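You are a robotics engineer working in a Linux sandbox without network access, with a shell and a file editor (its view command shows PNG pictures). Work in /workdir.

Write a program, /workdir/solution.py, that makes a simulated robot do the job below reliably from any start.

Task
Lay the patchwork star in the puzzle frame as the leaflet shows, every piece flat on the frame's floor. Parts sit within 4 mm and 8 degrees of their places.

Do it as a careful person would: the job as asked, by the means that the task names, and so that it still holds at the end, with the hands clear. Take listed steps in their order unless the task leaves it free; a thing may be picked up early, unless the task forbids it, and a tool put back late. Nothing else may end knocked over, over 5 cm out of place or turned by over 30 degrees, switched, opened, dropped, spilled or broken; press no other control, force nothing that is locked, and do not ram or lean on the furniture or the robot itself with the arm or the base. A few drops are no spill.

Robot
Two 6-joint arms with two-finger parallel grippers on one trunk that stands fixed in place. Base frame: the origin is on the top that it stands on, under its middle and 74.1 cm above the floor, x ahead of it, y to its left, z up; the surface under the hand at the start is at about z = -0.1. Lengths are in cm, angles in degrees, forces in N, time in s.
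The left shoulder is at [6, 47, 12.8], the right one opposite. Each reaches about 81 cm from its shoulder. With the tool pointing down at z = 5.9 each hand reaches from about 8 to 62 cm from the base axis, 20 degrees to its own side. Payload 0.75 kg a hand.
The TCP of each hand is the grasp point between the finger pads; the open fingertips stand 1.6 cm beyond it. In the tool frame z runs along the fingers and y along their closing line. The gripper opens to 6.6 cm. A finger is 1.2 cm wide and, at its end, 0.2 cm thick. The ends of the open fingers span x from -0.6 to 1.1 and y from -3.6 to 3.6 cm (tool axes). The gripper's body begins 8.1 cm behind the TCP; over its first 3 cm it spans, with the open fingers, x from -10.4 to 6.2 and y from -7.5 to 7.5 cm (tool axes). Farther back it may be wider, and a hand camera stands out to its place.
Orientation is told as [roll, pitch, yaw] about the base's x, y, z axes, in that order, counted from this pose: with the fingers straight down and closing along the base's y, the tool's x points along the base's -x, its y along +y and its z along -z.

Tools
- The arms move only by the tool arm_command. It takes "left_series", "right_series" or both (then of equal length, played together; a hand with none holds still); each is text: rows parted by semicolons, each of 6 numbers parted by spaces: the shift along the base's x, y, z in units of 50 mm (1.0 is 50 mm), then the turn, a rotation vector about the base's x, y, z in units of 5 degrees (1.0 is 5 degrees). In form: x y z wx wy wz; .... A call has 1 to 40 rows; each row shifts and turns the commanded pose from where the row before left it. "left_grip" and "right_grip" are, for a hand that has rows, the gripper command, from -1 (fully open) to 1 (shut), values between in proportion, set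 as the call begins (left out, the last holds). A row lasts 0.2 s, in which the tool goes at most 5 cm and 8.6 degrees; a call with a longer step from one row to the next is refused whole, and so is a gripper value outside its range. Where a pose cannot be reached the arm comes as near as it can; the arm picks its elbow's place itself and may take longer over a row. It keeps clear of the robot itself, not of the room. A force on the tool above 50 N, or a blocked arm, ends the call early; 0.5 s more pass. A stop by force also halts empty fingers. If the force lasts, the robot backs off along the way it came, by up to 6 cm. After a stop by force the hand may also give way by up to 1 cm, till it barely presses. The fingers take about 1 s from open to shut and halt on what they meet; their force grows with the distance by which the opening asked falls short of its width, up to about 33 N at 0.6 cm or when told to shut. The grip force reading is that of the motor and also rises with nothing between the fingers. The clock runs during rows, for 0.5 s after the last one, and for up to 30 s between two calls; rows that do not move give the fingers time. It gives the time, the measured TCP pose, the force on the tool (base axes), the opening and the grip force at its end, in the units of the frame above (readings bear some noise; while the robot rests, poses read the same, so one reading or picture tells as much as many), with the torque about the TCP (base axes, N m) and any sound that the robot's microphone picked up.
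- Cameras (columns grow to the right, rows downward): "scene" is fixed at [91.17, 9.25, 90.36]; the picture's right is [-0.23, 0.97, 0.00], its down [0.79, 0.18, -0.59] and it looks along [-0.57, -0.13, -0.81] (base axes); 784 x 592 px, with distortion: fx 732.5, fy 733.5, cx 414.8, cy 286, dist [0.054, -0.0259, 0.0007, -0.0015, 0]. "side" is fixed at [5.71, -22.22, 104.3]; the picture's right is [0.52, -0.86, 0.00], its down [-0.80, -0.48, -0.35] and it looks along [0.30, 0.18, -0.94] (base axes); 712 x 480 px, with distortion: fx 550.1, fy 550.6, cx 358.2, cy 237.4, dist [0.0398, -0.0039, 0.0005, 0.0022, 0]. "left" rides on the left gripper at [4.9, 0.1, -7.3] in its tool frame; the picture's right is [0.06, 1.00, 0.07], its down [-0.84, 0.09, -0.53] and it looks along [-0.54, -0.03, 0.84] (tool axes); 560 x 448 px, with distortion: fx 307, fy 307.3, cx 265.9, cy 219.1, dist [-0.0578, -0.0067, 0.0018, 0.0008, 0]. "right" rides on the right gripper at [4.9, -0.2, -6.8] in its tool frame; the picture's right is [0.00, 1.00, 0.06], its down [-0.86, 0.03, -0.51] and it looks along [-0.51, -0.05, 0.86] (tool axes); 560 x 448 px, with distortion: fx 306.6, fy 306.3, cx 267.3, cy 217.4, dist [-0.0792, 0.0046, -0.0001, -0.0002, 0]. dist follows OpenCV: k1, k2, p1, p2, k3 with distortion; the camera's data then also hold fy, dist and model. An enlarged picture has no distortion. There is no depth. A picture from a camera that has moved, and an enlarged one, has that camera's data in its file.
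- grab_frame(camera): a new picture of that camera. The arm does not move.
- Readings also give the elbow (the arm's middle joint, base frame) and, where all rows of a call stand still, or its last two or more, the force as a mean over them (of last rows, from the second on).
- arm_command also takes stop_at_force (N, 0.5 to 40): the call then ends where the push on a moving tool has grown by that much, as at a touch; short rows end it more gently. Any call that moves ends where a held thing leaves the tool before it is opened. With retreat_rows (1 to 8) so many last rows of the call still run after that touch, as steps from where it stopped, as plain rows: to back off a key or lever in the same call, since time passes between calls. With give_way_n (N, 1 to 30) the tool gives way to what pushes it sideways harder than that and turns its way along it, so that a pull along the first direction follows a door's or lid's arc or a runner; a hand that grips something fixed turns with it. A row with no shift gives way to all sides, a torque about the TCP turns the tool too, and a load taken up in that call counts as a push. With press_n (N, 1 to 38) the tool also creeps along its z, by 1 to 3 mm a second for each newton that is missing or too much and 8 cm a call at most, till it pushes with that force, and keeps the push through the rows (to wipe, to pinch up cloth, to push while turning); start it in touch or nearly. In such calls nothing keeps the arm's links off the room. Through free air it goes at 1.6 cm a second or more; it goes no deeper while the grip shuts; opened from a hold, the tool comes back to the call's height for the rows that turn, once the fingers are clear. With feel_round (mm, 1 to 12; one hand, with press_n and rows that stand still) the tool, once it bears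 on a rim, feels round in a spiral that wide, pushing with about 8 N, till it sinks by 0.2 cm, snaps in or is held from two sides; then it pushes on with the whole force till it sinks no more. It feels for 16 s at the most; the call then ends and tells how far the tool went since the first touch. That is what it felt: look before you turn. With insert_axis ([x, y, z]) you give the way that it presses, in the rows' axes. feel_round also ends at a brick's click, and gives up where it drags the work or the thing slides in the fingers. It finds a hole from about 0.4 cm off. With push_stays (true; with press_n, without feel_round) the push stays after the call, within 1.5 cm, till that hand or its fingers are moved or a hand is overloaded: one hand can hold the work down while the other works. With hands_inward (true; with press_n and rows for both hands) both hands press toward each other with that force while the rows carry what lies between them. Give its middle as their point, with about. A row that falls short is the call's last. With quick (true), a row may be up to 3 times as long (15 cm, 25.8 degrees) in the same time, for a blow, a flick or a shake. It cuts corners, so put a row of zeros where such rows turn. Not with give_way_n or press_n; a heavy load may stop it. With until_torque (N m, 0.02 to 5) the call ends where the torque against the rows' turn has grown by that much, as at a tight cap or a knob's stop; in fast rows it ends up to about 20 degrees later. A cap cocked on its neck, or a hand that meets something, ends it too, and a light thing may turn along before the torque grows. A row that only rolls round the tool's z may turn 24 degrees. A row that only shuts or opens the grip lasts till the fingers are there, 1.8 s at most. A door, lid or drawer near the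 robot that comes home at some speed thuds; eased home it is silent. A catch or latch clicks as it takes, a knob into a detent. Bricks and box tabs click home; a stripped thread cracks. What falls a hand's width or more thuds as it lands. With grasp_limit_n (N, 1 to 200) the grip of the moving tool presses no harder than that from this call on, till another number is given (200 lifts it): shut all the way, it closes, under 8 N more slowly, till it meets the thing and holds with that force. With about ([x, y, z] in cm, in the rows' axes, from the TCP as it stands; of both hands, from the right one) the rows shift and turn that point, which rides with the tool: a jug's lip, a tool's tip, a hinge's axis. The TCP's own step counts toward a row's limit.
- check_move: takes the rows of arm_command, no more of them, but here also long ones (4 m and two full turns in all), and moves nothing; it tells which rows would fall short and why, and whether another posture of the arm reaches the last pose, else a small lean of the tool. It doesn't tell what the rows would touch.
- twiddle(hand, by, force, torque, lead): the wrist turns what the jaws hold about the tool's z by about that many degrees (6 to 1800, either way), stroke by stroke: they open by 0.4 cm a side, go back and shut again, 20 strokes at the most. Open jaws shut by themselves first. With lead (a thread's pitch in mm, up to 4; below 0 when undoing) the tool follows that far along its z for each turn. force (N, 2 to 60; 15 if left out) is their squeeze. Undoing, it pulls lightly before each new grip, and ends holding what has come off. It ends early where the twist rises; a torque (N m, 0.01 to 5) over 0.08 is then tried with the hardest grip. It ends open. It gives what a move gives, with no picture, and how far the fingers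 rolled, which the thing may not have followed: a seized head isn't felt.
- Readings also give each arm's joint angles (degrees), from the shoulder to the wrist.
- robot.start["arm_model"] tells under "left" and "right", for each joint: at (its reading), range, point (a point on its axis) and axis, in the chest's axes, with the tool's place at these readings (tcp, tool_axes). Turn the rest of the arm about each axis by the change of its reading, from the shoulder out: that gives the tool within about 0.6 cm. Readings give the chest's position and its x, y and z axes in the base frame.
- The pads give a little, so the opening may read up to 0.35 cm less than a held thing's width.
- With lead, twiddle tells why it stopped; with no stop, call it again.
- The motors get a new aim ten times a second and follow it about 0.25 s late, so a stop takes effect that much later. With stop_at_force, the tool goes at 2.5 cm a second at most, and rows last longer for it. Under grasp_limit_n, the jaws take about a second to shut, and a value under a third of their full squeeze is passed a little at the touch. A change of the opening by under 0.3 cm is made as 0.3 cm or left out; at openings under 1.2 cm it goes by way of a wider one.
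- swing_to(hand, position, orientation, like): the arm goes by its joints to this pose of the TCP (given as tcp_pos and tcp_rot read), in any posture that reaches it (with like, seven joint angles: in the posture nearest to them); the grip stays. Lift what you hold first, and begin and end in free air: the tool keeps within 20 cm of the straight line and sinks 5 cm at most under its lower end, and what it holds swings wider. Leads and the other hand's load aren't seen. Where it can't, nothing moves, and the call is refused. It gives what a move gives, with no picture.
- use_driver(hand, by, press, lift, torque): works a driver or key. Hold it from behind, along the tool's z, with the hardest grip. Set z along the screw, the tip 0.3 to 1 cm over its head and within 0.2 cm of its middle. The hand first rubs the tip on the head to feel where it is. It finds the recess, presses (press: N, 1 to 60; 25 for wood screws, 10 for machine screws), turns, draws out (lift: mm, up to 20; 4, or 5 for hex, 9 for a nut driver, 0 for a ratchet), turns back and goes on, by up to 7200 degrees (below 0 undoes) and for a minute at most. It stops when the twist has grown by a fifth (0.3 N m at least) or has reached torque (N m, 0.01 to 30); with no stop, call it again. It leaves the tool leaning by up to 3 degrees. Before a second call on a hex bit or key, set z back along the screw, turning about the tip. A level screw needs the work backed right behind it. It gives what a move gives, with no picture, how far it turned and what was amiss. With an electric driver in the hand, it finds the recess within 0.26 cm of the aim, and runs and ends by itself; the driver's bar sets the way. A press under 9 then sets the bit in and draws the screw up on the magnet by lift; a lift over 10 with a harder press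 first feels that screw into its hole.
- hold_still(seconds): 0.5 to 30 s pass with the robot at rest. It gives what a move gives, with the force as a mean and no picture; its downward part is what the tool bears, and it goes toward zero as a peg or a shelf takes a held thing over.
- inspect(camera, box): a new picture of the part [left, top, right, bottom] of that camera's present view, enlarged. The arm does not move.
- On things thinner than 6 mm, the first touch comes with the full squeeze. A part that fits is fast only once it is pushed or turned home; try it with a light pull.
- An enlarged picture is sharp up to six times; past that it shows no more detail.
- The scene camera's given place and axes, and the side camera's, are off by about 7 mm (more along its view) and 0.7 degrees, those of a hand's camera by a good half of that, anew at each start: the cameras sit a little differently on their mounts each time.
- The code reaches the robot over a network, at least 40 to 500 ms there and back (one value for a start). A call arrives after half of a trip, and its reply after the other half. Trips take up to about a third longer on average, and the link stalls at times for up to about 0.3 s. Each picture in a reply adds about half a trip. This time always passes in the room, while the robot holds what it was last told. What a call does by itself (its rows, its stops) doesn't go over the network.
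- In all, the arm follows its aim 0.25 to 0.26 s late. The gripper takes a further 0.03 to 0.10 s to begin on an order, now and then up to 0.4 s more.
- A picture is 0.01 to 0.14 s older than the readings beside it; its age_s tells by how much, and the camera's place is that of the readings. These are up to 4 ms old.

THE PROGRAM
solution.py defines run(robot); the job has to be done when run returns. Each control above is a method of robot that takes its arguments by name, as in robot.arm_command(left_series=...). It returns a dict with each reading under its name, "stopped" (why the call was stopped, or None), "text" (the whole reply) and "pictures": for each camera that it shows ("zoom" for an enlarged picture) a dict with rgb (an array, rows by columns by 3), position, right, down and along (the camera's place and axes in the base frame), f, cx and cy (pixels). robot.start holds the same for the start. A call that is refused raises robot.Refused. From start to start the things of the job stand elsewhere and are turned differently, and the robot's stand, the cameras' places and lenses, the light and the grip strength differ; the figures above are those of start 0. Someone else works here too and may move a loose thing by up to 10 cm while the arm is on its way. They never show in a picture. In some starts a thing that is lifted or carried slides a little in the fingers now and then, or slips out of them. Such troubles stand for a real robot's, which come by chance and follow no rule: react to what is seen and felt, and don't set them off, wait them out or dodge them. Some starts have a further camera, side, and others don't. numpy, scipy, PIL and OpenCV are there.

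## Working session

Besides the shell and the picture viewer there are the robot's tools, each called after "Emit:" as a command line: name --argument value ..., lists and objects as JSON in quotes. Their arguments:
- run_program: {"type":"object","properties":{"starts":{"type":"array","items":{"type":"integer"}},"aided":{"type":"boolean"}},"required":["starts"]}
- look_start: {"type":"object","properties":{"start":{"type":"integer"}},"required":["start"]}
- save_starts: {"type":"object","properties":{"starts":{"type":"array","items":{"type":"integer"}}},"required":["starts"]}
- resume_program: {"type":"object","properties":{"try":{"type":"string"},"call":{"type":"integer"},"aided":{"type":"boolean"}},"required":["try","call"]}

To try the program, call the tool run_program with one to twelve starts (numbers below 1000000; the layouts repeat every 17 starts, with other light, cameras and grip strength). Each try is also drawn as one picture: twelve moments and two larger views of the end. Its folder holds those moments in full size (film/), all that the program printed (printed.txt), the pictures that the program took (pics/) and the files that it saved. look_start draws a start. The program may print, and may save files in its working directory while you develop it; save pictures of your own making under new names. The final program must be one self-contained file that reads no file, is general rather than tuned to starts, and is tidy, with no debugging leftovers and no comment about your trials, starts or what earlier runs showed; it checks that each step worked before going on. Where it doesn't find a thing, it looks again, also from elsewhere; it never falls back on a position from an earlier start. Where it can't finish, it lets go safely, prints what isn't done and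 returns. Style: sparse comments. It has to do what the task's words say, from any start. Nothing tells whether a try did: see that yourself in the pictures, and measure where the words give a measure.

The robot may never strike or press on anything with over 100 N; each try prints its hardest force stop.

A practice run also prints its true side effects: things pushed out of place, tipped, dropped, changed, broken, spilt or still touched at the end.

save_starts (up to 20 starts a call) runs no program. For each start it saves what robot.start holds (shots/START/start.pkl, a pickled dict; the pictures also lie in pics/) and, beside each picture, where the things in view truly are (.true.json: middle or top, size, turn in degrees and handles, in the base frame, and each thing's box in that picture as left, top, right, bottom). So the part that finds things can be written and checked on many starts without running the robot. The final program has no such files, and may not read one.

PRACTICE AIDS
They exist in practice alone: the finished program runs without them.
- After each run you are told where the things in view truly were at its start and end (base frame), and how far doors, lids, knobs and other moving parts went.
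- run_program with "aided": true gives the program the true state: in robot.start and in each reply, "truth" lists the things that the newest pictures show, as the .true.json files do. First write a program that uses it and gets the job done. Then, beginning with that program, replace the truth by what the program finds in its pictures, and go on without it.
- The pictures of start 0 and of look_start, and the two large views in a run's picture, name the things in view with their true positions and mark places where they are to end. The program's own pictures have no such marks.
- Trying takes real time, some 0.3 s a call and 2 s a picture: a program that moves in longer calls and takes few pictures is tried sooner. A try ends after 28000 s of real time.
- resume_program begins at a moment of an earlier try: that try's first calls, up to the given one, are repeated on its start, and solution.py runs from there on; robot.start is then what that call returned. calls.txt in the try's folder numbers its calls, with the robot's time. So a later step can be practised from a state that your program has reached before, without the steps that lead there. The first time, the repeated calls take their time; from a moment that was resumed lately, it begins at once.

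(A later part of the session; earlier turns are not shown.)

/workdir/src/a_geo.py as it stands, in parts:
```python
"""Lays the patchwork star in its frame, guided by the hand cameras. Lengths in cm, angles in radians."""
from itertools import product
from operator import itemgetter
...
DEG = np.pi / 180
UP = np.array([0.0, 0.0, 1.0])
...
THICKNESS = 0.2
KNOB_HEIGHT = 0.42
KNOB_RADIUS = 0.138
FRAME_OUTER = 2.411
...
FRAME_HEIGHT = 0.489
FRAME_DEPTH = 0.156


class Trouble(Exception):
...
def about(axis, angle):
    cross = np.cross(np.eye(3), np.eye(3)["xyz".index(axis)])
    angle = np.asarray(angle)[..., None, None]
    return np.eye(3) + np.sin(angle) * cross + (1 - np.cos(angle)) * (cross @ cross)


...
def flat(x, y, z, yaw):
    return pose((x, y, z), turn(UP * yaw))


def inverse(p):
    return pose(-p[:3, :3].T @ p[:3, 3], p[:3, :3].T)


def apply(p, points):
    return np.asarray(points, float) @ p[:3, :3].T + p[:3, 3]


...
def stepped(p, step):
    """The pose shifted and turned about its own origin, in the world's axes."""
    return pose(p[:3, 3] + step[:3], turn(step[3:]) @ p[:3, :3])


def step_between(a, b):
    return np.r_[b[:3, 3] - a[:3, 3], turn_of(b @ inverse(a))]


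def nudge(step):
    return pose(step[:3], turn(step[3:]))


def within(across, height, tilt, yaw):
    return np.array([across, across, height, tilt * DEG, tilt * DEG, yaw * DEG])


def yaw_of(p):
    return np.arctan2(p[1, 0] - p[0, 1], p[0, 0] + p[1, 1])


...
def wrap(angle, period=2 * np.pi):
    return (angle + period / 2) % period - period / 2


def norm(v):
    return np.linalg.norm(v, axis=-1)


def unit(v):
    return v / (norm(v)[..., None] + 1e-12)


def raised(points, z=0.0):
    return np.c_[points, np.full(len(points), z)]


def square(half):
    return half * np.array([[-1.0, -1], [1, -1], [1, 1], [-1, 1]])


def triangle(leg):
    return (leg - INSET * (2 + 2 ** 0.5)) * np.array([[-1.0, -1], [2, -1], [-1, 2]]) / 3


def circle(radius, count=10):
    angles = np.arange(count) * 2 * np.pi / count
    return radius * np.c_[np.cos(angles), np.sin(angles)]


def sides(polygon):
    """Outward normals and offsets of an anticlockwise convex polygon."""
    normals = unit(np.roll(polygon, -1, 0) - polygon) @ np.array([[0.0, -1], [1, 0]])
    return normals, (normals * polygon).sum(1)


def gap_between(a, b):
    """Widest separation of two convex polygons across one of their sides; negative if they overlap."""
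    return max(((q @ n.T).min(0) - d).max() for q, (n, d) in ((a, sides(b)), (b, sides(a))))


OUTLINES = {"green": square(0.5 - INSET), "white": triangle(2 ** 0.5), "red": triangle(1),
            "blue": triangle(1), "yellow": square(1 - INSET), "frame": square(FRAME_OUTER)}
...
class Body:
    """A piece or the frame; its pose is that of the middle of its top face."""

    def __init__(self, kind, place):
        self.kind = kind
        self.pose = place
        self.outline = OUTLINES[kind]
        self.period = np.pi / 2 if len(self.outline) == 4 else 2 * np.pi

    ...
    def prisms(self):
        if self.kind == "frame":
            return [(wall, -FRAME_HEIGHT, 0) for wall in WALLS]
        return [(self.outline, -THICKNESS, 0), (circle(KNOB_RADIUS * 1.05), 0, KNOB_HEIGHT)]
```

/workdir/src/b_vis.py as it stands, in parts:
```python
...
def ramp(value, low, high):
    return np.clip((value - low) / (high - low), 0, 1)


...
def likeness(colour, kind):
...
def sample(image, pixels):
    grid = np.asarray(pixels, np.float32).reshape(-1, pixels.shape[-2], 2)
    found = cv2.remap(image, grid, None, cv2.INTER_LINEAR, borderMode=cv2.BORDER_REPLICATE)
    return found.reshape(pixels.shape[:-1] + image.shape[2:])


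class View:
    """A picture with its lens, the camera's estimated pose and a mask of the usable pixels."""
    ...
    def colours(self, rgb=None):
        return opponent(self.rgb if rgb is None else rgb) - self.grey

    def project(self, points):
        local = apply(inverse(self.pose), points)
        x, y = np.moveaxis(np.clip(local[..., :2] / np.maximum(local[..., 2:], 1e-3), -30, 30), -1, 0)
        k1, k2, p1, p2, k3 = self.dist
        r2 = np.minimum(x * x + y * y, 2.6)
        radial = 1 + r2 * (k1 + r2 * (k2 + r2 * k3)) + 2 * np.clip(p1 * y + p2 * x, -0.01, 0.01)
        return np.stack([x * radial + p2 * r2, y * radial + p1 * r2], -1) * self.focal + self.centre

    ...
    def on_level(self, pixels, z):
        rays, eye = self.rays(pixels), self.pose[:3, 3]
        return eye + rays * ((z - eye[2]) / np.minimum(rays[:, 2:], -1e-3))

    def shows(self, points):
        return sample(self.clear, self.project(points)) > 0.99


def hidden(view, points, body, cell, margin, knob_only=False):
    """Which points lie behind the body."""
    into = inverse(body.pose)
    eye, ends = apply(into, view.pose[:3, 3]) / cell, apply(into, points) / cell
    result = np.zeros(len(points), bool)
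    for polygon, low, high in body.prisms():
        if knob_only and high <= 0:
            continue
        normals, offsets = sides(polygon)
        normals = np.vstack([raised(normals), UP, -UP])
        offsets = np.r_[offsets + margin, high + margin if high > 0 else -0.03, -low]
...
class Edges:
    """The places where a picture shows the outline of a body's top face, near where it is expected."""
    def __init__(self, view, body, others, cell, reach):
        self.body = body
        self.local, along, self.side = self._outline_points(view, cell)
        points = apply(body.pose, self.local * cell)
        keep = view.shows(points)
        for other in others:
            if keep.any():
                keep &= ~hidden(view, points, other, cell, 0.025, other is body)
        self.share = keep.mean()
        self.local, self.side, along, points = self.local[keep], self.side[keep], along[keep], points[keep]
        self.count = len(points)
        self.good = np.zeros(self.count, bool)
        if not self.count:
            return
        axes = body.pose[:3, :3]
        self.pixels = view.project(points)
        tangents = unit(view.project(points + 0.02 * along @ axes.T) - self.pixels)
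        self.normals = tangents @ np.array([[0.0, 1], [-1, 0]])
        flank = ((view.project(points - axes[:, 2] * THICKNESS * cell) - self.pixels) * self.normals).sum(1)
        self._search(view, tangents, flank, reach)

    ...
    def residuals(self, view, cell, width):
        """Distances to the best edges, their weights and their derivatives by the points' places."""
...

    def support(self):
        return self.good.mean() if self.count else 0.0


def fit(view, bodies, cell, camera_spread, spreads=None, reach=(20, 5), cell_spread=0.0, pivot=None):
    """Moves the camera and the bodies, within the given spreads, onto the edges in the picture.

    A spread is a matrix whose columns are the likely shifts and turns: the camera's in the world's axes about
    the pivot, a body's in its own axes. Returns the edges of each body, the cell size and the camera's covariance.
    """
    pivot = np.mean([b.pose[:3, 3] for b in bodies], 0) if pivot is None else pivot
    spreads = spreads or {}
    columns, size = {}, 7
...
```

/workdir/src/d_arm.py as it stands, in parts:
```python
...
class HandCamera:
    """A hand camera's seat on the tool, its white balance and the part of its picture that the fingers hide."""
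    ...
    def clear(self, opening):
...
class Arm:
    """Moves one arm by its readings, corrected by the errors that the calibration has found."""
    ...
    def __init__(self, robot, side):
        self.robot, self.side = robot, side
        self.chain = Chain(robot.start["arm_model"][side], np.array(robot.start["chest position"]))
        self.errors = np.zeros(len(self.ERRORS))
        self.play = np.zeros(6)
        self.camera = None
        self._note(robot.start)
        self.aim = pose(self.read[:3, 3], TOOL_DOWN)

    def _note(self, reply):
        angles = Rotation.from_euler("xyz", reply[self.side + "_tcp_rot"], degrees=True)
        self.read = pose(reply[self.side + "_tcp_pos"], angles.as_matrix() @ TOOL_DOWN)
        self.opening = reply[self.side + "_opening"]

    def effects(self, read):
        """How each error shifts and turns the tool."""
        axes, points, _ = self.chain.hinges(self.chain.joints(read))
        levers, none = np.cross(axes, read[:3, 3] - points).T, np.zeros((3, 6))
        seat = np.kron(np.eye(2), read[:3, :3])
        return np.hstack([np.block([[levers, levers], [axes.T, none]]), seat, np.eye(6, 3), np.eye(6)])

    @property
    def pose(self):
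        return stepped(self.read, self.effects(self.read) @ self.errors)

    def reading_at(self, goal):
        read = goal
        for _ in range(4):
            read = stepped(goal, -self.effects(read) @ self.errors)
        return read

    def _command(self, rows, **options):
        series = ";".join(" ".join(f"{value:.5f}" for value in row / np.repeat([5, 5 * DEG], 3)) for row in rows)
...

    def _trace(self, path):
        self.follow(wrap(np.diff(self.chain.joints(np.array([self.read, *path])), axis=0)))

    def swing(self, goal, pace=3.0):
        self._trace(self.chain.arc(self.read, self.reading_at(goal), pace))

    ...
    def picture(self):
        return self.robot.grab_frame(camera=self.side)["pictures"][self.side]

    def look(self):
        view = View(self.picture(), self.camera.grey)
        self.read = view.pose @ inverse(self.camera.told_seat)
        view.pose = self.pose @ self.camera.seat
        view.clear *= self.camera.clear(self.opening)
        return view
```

View /workdir/tmp/a.png

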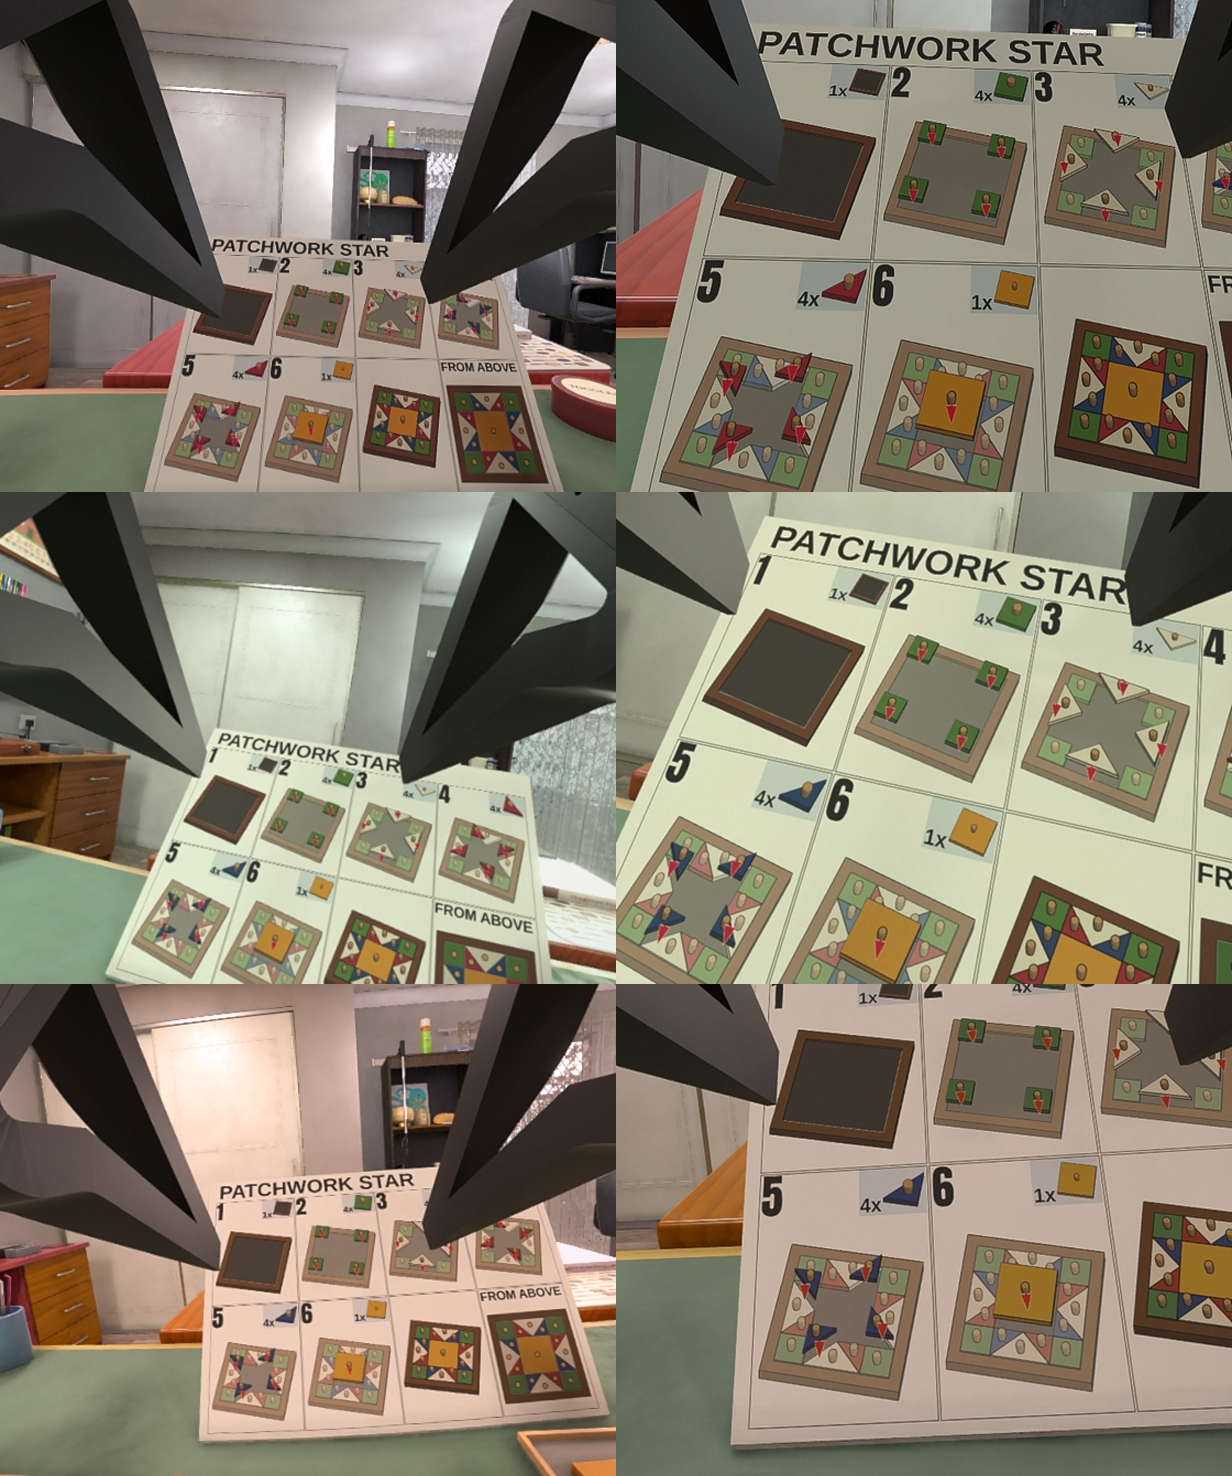

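```bash
cd /workdir && df -h . | tail -1 && ls runs/011_start4 runs/011_start4/pics && head -5 runs/011_start4/calls.txt | cut -c1-200 && du -sh runs && python - <<'EOF'
s=open('src/b_vis.py').read()
a=s.index('def fit(view')
s=s[:a]+'''def fit(view, spreads, others, cell, reach, camera_spread=np.zeros((6, 6)), pivot=np.zeros(3)):
    """Moves the bodies and the camera, within their spreads, onto the edges in the picture.

    A spread is a matrix whose columns are the likely shifts and turns: a body's in its own axes, the camera's in
    the world's axes about the pivot. Returns each body's edges and the camera's covariance.
    """
    size = 6 + 6 * len(spreads)
    total, everything = np.zeros(size), list(dict.fromkeys([*spreads, *others]))
    for span in reach:
        edges = {body: Edges(view, body, everything, cell, span) for body in spreads}
        for width in np.geomspace(1.5 * span, max(1.5, span / 6), 7):
            normal, pull = np.eye(size), -total
            for index, (body, edge) in enumerate(edges.items(), 1):
                if not edge.count:
                    continue
                miss, weight, slope, points = edge.residuals(view, cell, width)
                own, columns = slope @ body.pose[:3, :3], np.r_[:6, 6 * index:6 * index + 6]
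                rows = np.c_[-np.c_[slope, np.cross(points - pivot, slope)] @ camera_spread,
                             np.c_[own, np.cross(edge.local * cell, own)] @ spreads[body]]
                weighted = rows.T * weight / (1 + (width / 3) ** 2)
                normal[np.ix_(columns, columns)] += weighted @ rows
                pull[columns] += weighted @ miss
            step = np.linalg.solve(normal, pull)
            total += step
            view.pose = pose(pivot) @ nudge(camera_spread @ step[:6]) @ pose(-pivot) @ view.pose
            for (body, spread), part in zip(spreads.items(), step[6:].reshape(-1, 6)):
                body.pose = body.pose @ nudge(spread @ part)
    return edges, camera_spread @ np.linalg.inv(normal)[:6, :6] @ camera_spread.T


def spread_of(across, height, tilt, yaw):
    return np.diag(within(across, height, tilt, yaw))


def refit(view, kind, guess, others, cell, spread, doubt):
    """A piece fitted to the picture from a guess that may be `doubt` off; its edges hold it as their body."""
    body = Body(kind, guess)
    span = int(np.clip(doubt * view.focal[0] / norm(guess[:3, 3] - view.pose[:3, 3]), 5, 40))
    return fit(view, {body: spread}, others, cell, (span, span // 2, 4) if span > 12 else (span, 4))[0][body]


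'''
s=s.replace('''    def support(self):
        return self.good.mean() if self.count else 0.0
''','''    def support(self):
        return self.good.mean() if self.count else 0.0

    def sides_found(self):
        return int((np.bincount(self.side[self.good]) >= 3).sum())
''')
s=s.replace('''        for other in others:
            if keep.any():
                keep &=''','''        for other in others:
            near = "frame" in (body.kind, other.kind) or norm(other.pose[:3, 3] - body.pose[:3, 3]) < 2.6 * cell
            if near and keep.any():
                keep &=''')
s=s.replace('''        return sample(self.clear, self.project(points)) > 0.99
''','''        return sample(self.clear, self.project(points)) > 0.99

    def slant(self, points):
        offset = self.pose[:3, 3] - points
        return np.arctan2(norm(offset[..., :2]), offset[..., 2])

    def cover(self, body, cell):
        """Takes a body out of the usable pixels."""
        for polygon, low, high in body.prisms():
            rim = rim_points(polygon, 0.03, 5)
            pixels = self.project(apply(body.pose, np.r_[raised(rim, low), raised(rim, high)] * cell))
            cv2.fillConvexPoly(self.clear, cv2.convexHull(pixels.astype(np.int32)), 0)
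''')
open('src/b_vis.py','w').write(s)
s=open('src/a_geo.py').read()
s=s.replace('''def gap_between(''','''def rim_points(polygon, offset, count, trim=0.0):
    """Points along each side of a polygon, set outward by the offset."""
    shares = np.linspace(trim, 1 - trim, count)[:, None, None]
    return (polygon + shares * (np.roll(polygon, -1, 0) - polygon) + offset * sides(polygon)[0]).reshape(-1, 2)


def gap_between(''')
s=s.replace('from itertools','from copy import copy\nfrom itertools')
s=s.rstrip('\n')+'''

    def footprint(self, cell):
        return apply(self.pose, raised(self.outline) * cell)[:, :2]


class Slot:
    """A piece's place in the frame, in cells. Pieces are laid a little outward to leave room for the last one."""

    # Role: place, yaw, outward shift, and the offset at which the piece is lowered before it slides home.
    ROLES = {"corner": ((1.5, 1.5), 0, (0.025, 0.025), (-0.12, -0.12)),
             "side": ((0, 5 / 3), 45, (0, 0.025), (0, -0.12)),
             "left": ((-2 / 3, 4 / 3), 0, (-0.018, 0.04), (0.06, -0.15)),
             "right": ((2 / 3, 4 / 3), 90, (0.018, 0.04), (-0.06, -0.15)),
             "middle": ((0, 0), 0, (0, 0), (0, 0))}

    def __init__(self, kind, role, quarter):
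        place, yaw, outward, offset = self.ROLES[role]
        turned = flat(0, 0, 0, quarter * np.pi / 2)
        self.kind = kind
        self.place = turned @ flat(*place, THICKNESS - FRAME_DEPTH, yaw * DEG)
        self.outward, self.offset = apply(turned, raised([outward, offset]))


def star(left, right):
    """The slots in the leaflet's order, given the colours left and right of the topmost large triangle."""
    steps = zip(("green", "white", left, right, "yellow"), Slot.ROLES)
    return [Slot(kind, role, quarter) for kind, role in steps for quarter in range(COUNTS[kind])]


'''
s=s.replace('''FRAME_DEPTH = 0.156
''','''FRAME_DEPTH = 0.156
COUNTS = {"yellow": 1, "green": 4, "red": 4, "blue": 4, "white": 4}
''')
open('src/a_geo.py','w').write(s)
s=open('src/d_arm.py').read()
a=s.index('    def look(self)')
s=s[:a]+'''    def view_of(self, picture):
        view = View(picture, self.camera.grey)
        view.read = view.pose @ inverse(self.camera.told_seat)
        view.pose = self.corrected(view.read) @ self.camera.seat
        view.clear *= self.camera.clear(self.opening)
        return view

    def look(self):
        view = self.view_of(self.picture())
        self.read = view.read
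        return view


'''
s=s.replace('''    @property
    def pose(self):
        return stepped(self.read, self.effects(self.read) @ self.errors)
''','''    def corrected(self, read):
        return stepped(read, self.effects(read) @ self.errors)

    @property
    def pose(self):
        return self.corrected(self.read)
''')
s=s.replace('''        self.camera = None
        self._note(robot.start)
''','''        self._note(robot.start)
        self.camera = HandCamera([robot.start["pictures"][side]], [self.read], self.opening)
''')
s=s.replace('''    def _trace(self''','''    def trace(self''').replace('self._trace(','self.trace(')
open('src/d_arm.py','w').write(s)
EOF
cat > src/c_find.py <<'EOF'
class Grid:
    """A level raster over part of the table."""

    def __init__(self, low, high, step):
        self.low, self.step = np.array(low), step
        self.points = np.stack(np.meshgrid(*[np.arange(a, b, step) for a, b in zip(low, high)], indexing="ij"), -1)

    def at(self, field, points):
        index = np.rint((points[..., :2] - self.low) / self.step).astype(np.int32)
        return field[np.clip(index[..., 0], 0, field.shape[0] - 1), np.clip(index[..., 1], 0, field.shape[1] - 1)]

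    def redraw(self, view, z):
        """The view's colours on the raster at this height, and where it shows them."""
        points = np.dstack([self.points, np.full(self.points.shape[:2], z)])
        seen = view.shows(points) & (view.slant(points) < 52 * DEG)
        return view.colours(sample(view.rgb, view.project(points))), seen

    def matches(self, centres, yaws, patterns, least, apart, most):
        """The best places and yaws for weighted patterns of points, each looked up in its own field."""
        if not len(centres):
            return []
        scores = np.array([sum(self.at(field, centres[:, None] + points @ about("z", yaw)[:2, :2].T).mean(1)
                               for field, points in patterns) for yaw in yaws])
        best, found = scores.max(0), []
        while best.max() > least and len(found) < most:
            index = best.argmax()
            found.append((best[index], *centres[index], yaws[scores[:, index].argmax()]))
            best[norm(centres - centres[index]) < apart] = least
        return found


def grid_under(view, z, step):
    eye = view.pose[:3, 3]
    return Grid(eye[:2] - 1.3 * (eye[2] - z), eye[:2] + 1.3 * (eye[2] - z), step)


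def frame_guesses(view, z, cell, scales):
    """Likely poses of the frame, best first."""
    grid = grid_under(view, z, 0.3)
    colour, seen = grid.redraw(view, z)
    wood = cv2.GaussianBlur(((likeness(colour, "frame") - 0.3) * seen).astype(np.float32), (0, 0), 1)
    centres = grid.points[::3, ::3][ndimage.maximum_filter(seen, 41)[::3, ::3]]
    found = []
    for scale in scales:
        wall, inside, outside = (rim_points(square(half), 0, 9, 0.05) * cell * scale for half in (2.22, 1.75, 2.75))
        patterns = (wood, wall), (-0.4 * np.maximum(wood, 0), inside), (-0.6 * np.maximum(wood, 0), outside)
        found += grid.matches(centres, np.radians(np.arange(0, 90, 5)), patterns, 0.1, cell, 3)
    return [flat(x, y, z, yaw) for _, x, y, yaw in sorted(found, reverse=True)[:4]]


def piece_guesses(view, z, cell, kinds):
    """Likely kinds and poses of pieces whose top faces are near this height."""
    grid = grid_under(view, z, 0.17)
    colour, seen = grid.redraw(view, z - THICKNESS * cell / 2)
    knob = 0.6 * likeness(colour, "knob")
    for kind in kinds:
        like = (likeness(colour, kind) * seen).astype(np.float32)
        if kind == "white":
            around = cv2.blur(like * colour[..., 0], (65, 65)) / (cv2.blur(like, (65, 65)) + 1e-4)
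            like *= ramp(colour[..., 0] - around, -0.02, 0.14)
        body = Body(kind, None)
        outline = body.outline * cell
        dense = cv2.blur(like, (int(0.7 * cell / grid.step),) * 2) > 0.25
        inner = np.r_[rim_points(outline * 0.8, 0, 6, 0.05), rim_points(outline * 0.5, 0, 3, 0.15)]
        patterns = (np.where(seen, np.maximum(like, knob), 0.4), inner), (-0.7 * like, rim_points(outline, 0.5, 6, 0.05))
        for _, x, y, yaw in grid.matches(grid.points[::2, ::2][dense[::2, ::2]], np.arange(0, body.period, 9 * DEG),
                                         patterns, 0.4, 0.5 * norm(outline).max(), COUNTS[kind] + 3):
            yield kind, flat(x, y, z, yaw)


def looks_right(view, edges, cell):
    """Whether outline, face and knob of a fitted piece all show in the picture."""
    body = edges.body
    if edges.share < 0.55 or edges.support() < 0.7 or edges.sides_found() < 3:
        return False
    for kind, points in ((body.kind, raised(rim_points(body.outline * 0.75, 0, 8))),
                         ("knob", raised(circle(KNOB_RADIUS / 2), KNOB_HEIGHT * 0.85))):
        points = apply(body.pose, points * cell)
        points = points[view.shows(points)]
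        if not len(points) or likeness(view.colours(sample(view.rgb, view.project(points))), kind).mean() < 0.4:
            return False
    return True


class Room:
    """Where the table is bare, and how deep any other place lies in what may stand tall."""

    HEIGHT = 29

    def __init__(self):
        self.grid = Grid((-10, -80), (85, 80), 0.3)
        self.table = np.zeros(self.grid.points.shape[:2], bool)
        self.low = self.table.copy()
        self.depth = np.full(self.table.shape, 5.0)

    def near(self, body, cell, margin):
        normals, offsets = sides(body.footprint(cell))
        return (self.grid.points @ normals.T - offsets).max(-1) < margin

    def add(self, views, z, frame, pieces, cell):
        """Takes the even areas that touch the frame for the table, and those round the pieces for low as well."""
        by_frame = self.near(frame, cell, 4) & ~self.near(frame, cell, 1.5)
        by_any = np.any([self.near(body, cell, 2) for body in [frame, *pieces]], 0)
        areas = []
        for view in views:
            colour, seen = self.grid.redraw(view, z)
            slope = norm(np.concatenate(np.gradient(cv2.GaussianBlur(colour, (0, 0), 1) * [1, 2, 2], axis=(0, 1)), -1))
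            labels = ndimage.label(ndimage.binary_erosion(seen & (slope < 0.035), iterations=2))[0]
            areas += [labels == label for label in np.flatnonzero(np.bincount(labels.ravel()) > 60)[1:]]
        self.low |= by_any
        for _ in range(4):
            for area in areas:
                if (area & (self.table | by_frame)).sum() > 80:
                    self.table |= area
                if (area & (self.table | self.low)).sum() > 40:
                    self.low |= area
        grown = ndimage.distance_transform_edt(~self.low) * self.grid.step < 5
        inward = ndimage.distance_transform_edt(grown) - ndimage.distance_transform_edt(~grown)
        self.depth = 4 - inward * self.grid.step

    def intrusion(self, points):
        return np.where(points[..., 2] < self.HEIGHT, self.grid.at(self.depth, points), -10).max(-1)

    def bare_spots(self, bodies, cell, radius):
        bare = self.table & ~np.any([self.near(body, cell, 1) for body in bodies], 0)
        return self.grid.points[::10, ::10][ndimage.distance_transform_edt(bare)[::10, ::10] * self.grid.step > radius]


def read_leaflet(view):
    """The slots of the star that the leaflet's drawings show, or None if none can be made out."""
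    tints = {"green": (-0.1, -0.3, 0.3), "white": (0.4, 0, 0), "red": (-0.1, 0.5, 0.2), "blue": (-0.15, -0.15, -0.4),
             "yellow": (0.1, 0.2, 0.7)}
    choices = star("red", "blue"), star("blue", "red")
    points = np.vstack([apply(slot.place, raised(OUTLINES[slot.kind] * 0.5))[:, :2] for slot in choices[0]])
    expected = np.array([[tints[slot.kind] for slot in slots for _ in OUTLINES[slot.kind]] for slots in choices])
    expected = unit((expected - expected.mean(1, keepdims=True)).reshape(2, -1))
    colour = (view.colours() * [0.5, 1, 1]).astype(np.float32)
    turned = np.vstack([scale * points @ about("z", np.radians(np.arange(0, 90, 3)))[:, :2, :2] for scale in (0.95, 1.05)])
    best = np.zeros(2)
    for level in (0.2, 0.3, 0.45, 0.6, 0.8):
        yellow = ndimage.binary_opening((colour[..., 2] - np.abs(colour[..., 1] - 0.15)) * view.clear > level, iterations=2)
        for contour in cv2.findContours(yellow.astype(np.uint8), cv2.RETR_EXTERNAL, cv2.CHAIN_APPROX_NONE)[0]:
            m = cv2.moments(contour)
            if m["m00"] < 150:
                continue
            stretch = np.linalg.cholesky(np.array([[m["mu20"], m["mu11"]], [m["mu11"], m["mu02"]]]) * 3 / m["m00"])
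            found = sample(colour, turned @ stretch.T + np.array([m["m10"], m["m01"]]) / m["m00"])
            best = np.maximum(best, (unit((found - found.mean(1, keepdims=True)).reshape(len(found), -1)) @ expected.T).max(0))
    return choices[best.argmax()] if best.max() > 0.75 and np.ptp(best) > 0.15 else None


EOF
cat > src/e_scene.py <<'EOF'
class Scene:
    """The frame and the pieces as last seen. Each sight of the frame also calibrates the arm, by a Kalman filter
    whose state is both arms' errors, the frame's place and yaw, and the size of a cell."""

    def __init__(self, arms):
        self.arms = arms
        self.cell = 4.5
        self.frame = None
        self.pieces = []
        self.cov = np.diag(np.r_[Arm.ERRORS, Arm.ERRORS, 0, 0, 1.0, 0, 0.06] ** 2)
        self.sighted_from = {arm: arm.read for arm in arms}

    @property
    def table_z(self):
        return self.frame.pose[2, 3] - FRAME_HEIGHT * self.cell if self.frame else 0.0

    def place_of(self, slot, shift=np.zeros(3)):
        return self.frame.pose @ pose((slot.place[:3, 3] + shift) * self.cell, slot.place[:3, :3])

    def in_frame(self, place):
        return np.abs(apply(inverse(self.frame.pose), place[:3, 3])[:2]).max() < FRAME_OUTER * self.cell

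    def frame_doubt(self, shift, yaw):
        return np.diag(np.r_[np.zeros(len(self.cov) - 5), shift, shift, 0, yaw * DEG, 0] ** 2)

    def sight_frame(self, arm, view, guess=None):
        """Fits the frame and what lies in it, where it was or at a guess. False if the picture disagrees."""
        end = (self.arms.index(arm) + 1) * len(Arm.ERRORS)
        moved = step_between(self.sighted_from[arm], arm.read)
        keep, fresh = np.ones(len(self.cov)), np.zeros(len(self.cov))
        keep[end - 6:end] = np.exp(-0.03 - norm(moved[:3]) / 15 - norm(moved[3:]))
        fresh[end - 6:end] = Arm.PASSING ** 2
        cov = self.cov * np.outer(keep, keep) + np.diag(fresh * (1 - keep ** 2))
        frame = Body("frame", self.frame.pose if guess is None else guess)
        if guess is not None:
            cov += self.frame_doubt(3, 6)
        laid = {piece: Body(piece.kind, frame.pose @ inverse(self.frame.pose) @ piece.pose)
                for piece in self.pieces if self.in_frame(piece.pose)}

        tool, middle = arm.pose[:3, 3], frame.pose[:3, 3]
        slopes = np.zeros((6, len(cov)))
        slopes[:, end - len(Arm.ERRORS):end] = arm.effects(arm.read)
        slopes[:3, -5:] = -np.c_[np.eye(3), np.cross(UP, tool - middle), view.pose[:3, 3] - middle]
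        slopes[5, -2] = -1
        doubt = slopes @ cov @ slopes.T
        fitted = copy(view)
        spreads = {frame: np.zeros((6, 6))} | {body: spread_of(0.05, 0.01, 0.2, 1) for body in laid.values()}
        reach = (30, 12, 4) if np.trace(doubt) > 0.2 else (14, 4)
        edges, remaining = fit(fitted, spreads, [], self.cell, reach, np.linalg.cholesky(doubt), tool)
        good = np.concatenate([edge.good for edge in edges.values()])
        if good.sum() < 30 or max(good.mean(), edges[frame].support() * (edges[frame].sides_found() > 3)) < 0.65:
            return False
        if guess is not None and edges[frame].sides_found() < 5:
            return False

        gain = cov @ slopes.T @ np.linalg.inv(doubt)
        self.cov = cov - gain @ (doubt - remaining) @ gain.T
        into, cell = inverse(frame.pose), self.cell
        seen = into @ fitted.pose
        arm.errors[-6:] *= keep[end - 1]
        for _ in range(3):
            camera = frame.pose @ pose(seen[:3, 3] * self.cell / cell, seen[:3, :3])
            change = gain @ step_between(arm.pose, camera @ inverse(arm.camera.seat))
            for each, part in zip(self.arms, change[:-5].reshape(2, -1)):
                each.errors += part
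            frame.pose = stepped(frame.pose, np.r_[change[-5:-2], UP * change[-2]])
            self.cell *= 1 + change[-1]
        for piece, body in laid.items():
            piece.pose = frame.pose @ inverse(self.frame.pose) @ piece.pose
        self.frame, self.sighted_from[arm], view.pose = frame, arm.read, arm.pose @ arm.camera.seat
        return True

    def spot_frame(self, arm, view):
        """Looks for the frame anywhere in the picture."""
        if self.frame and self.sight_frame(arm, view):
            return True
        scales = (1,) if self.pieces else (0.92, 1, 1.08)
        for guess in frame_guesses(view, self.table_z + FRAME_HEIGHT * self.cell, self.cell, scales):
            if self.frame:
                before = yaw_of(self.frame.pose)
                guess = flat(*guess[:3, 3], before + wrap(yaw_of(guess) - before, np.pi / 2))
            if self.sight_frame(arm, view, guess):
                return True
        return False

    def resting_height(self, place):
        if self.in_frame(place):
            return self.frame.pose[2, 3] + (THICKNESS - FRAME_DEPTH) * self.cell
        return self.table_z + THICKNESS * self.cell + 0.3

    def measure(self, view, kind, guess, others):
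        """The pose of a piece near the guess, lying flat if that fits the picture; None if it is not there."""
        others = [self.frame, *others]
        level = flat(*guess[:2, 3], self.resting_height(guess), yaw_of(guess))
        spread = spread_of(0.5, 0.02, 0.2, 10) if self.in_frame(guess) else spread_of(0.5, 0.4, 0.8, 10)
        best = refit(view, kind, level, others, self.cell, spread, 0.7)
        if best.support() < 0.85:
            askew = refit(view, kind, guess, others, self.cell, spread_of(0.5, 0.5, 12, 10), 0.8)
            if askew.support() > best.support() + 0.12:
                best = askew
        return best.body.pose if looks_right(view, best, self.cell) else None

    def update(self, view, kinds=()):
        """Measures the pieces in plain sight, forgets those that are gone and looks for the missing ones.
        Returns the pieces that it saw."""
        seen = []
        for piece in list(self.pieces):
            distance = norm(piece.pose[:3, 3] - view.pose[:3, 3])
            if view.slant(piece.pose[:3, 3]) > 48 * DEG or distance > 1.5 * piece.seen_from:
                continue
            share = Edges(view, piece, [self.frame, *self.pieces], self.cell, 1).share
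            if share < 0.55:
                continue
            found = self.measure(view, piece.kind, piece.pose, [other for other in self.pieces if other is not piece])
            if found is not None:
                piece.pose, piece.seen_from = found, distance
                seen.append(piece)
            elif share > 0.7 and view.shows(apply(piece.pose, [UP * KNOB_HEIGHT * self.cell]))[0]:
                self.pieces.remove(piece)
        wanted = [kind for kind in COUNTS if kind in kinds or self.missing(kind)]
        for kind, guess in piece_guesses(view, self.table_z + 0.35 * self.cell, self.cell, wanted):
            guess = pose(view.on_level(view.project(guess[None, :3, 3]), self.resting_height(guess))[0], guess[:3, :3])
            found = None if self.known(guess) else self.measure(view, kind, guess, self.pieces)
            if found is not None and not self.known(found):
                seen.append(Body(kind, found, norm(found[:3, 3] - view.pose[:3, 3])))
                self.pieces.append(seen[-1])
        return seen

    def known(self, place):
        return any(norm(piece.pose[:2, 3] - place[:2, 3]) < 0.4 * self.cell for piece in self.pieces)

    def missing(self, kind):
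        return sum(piece.kind == kind for piece in self.pieces) < COUNTS[kind]


EOF
python - <<'EOF'
s=open('/workdir/src/a_geo.py').read()
s=s.replace('''    def __init__(self, kind, place):
        self.kind = kind
        self.pose = place
''','''    def __init__(self, kind, place, seen_from=np.inf):
        self.kind = kind
        self.pose = place
        self.seen_from = seen_from
''')
open('/workdir/src/a_geo.py','w').write(s)
EOF
```

```text
/dev/vda        252G  1.9G   80G   3% /
runs/011_start4:
calls.txt
film
film.png
log.pkl
pics
printed.txt
solution.py

runs/011_start4/pics:
000_left.json
000_left.png
000_right.json
000_right.png
000_scene.json
000_scene.png
000_side.json
000_side.png
003_left.json
003_left.png
005_left.json
005_left.png
008_left.json
008_left.png
011_right.json
011_right.png
013_right.json
013_right.png
016_right.json
016_right.png
1 5.2 s arm_command
2 5.4 s grab_frame
3 8.4 s arm_command
4 8.5 s grab_frame
5 11.5 s arm_command
403M	runs
```

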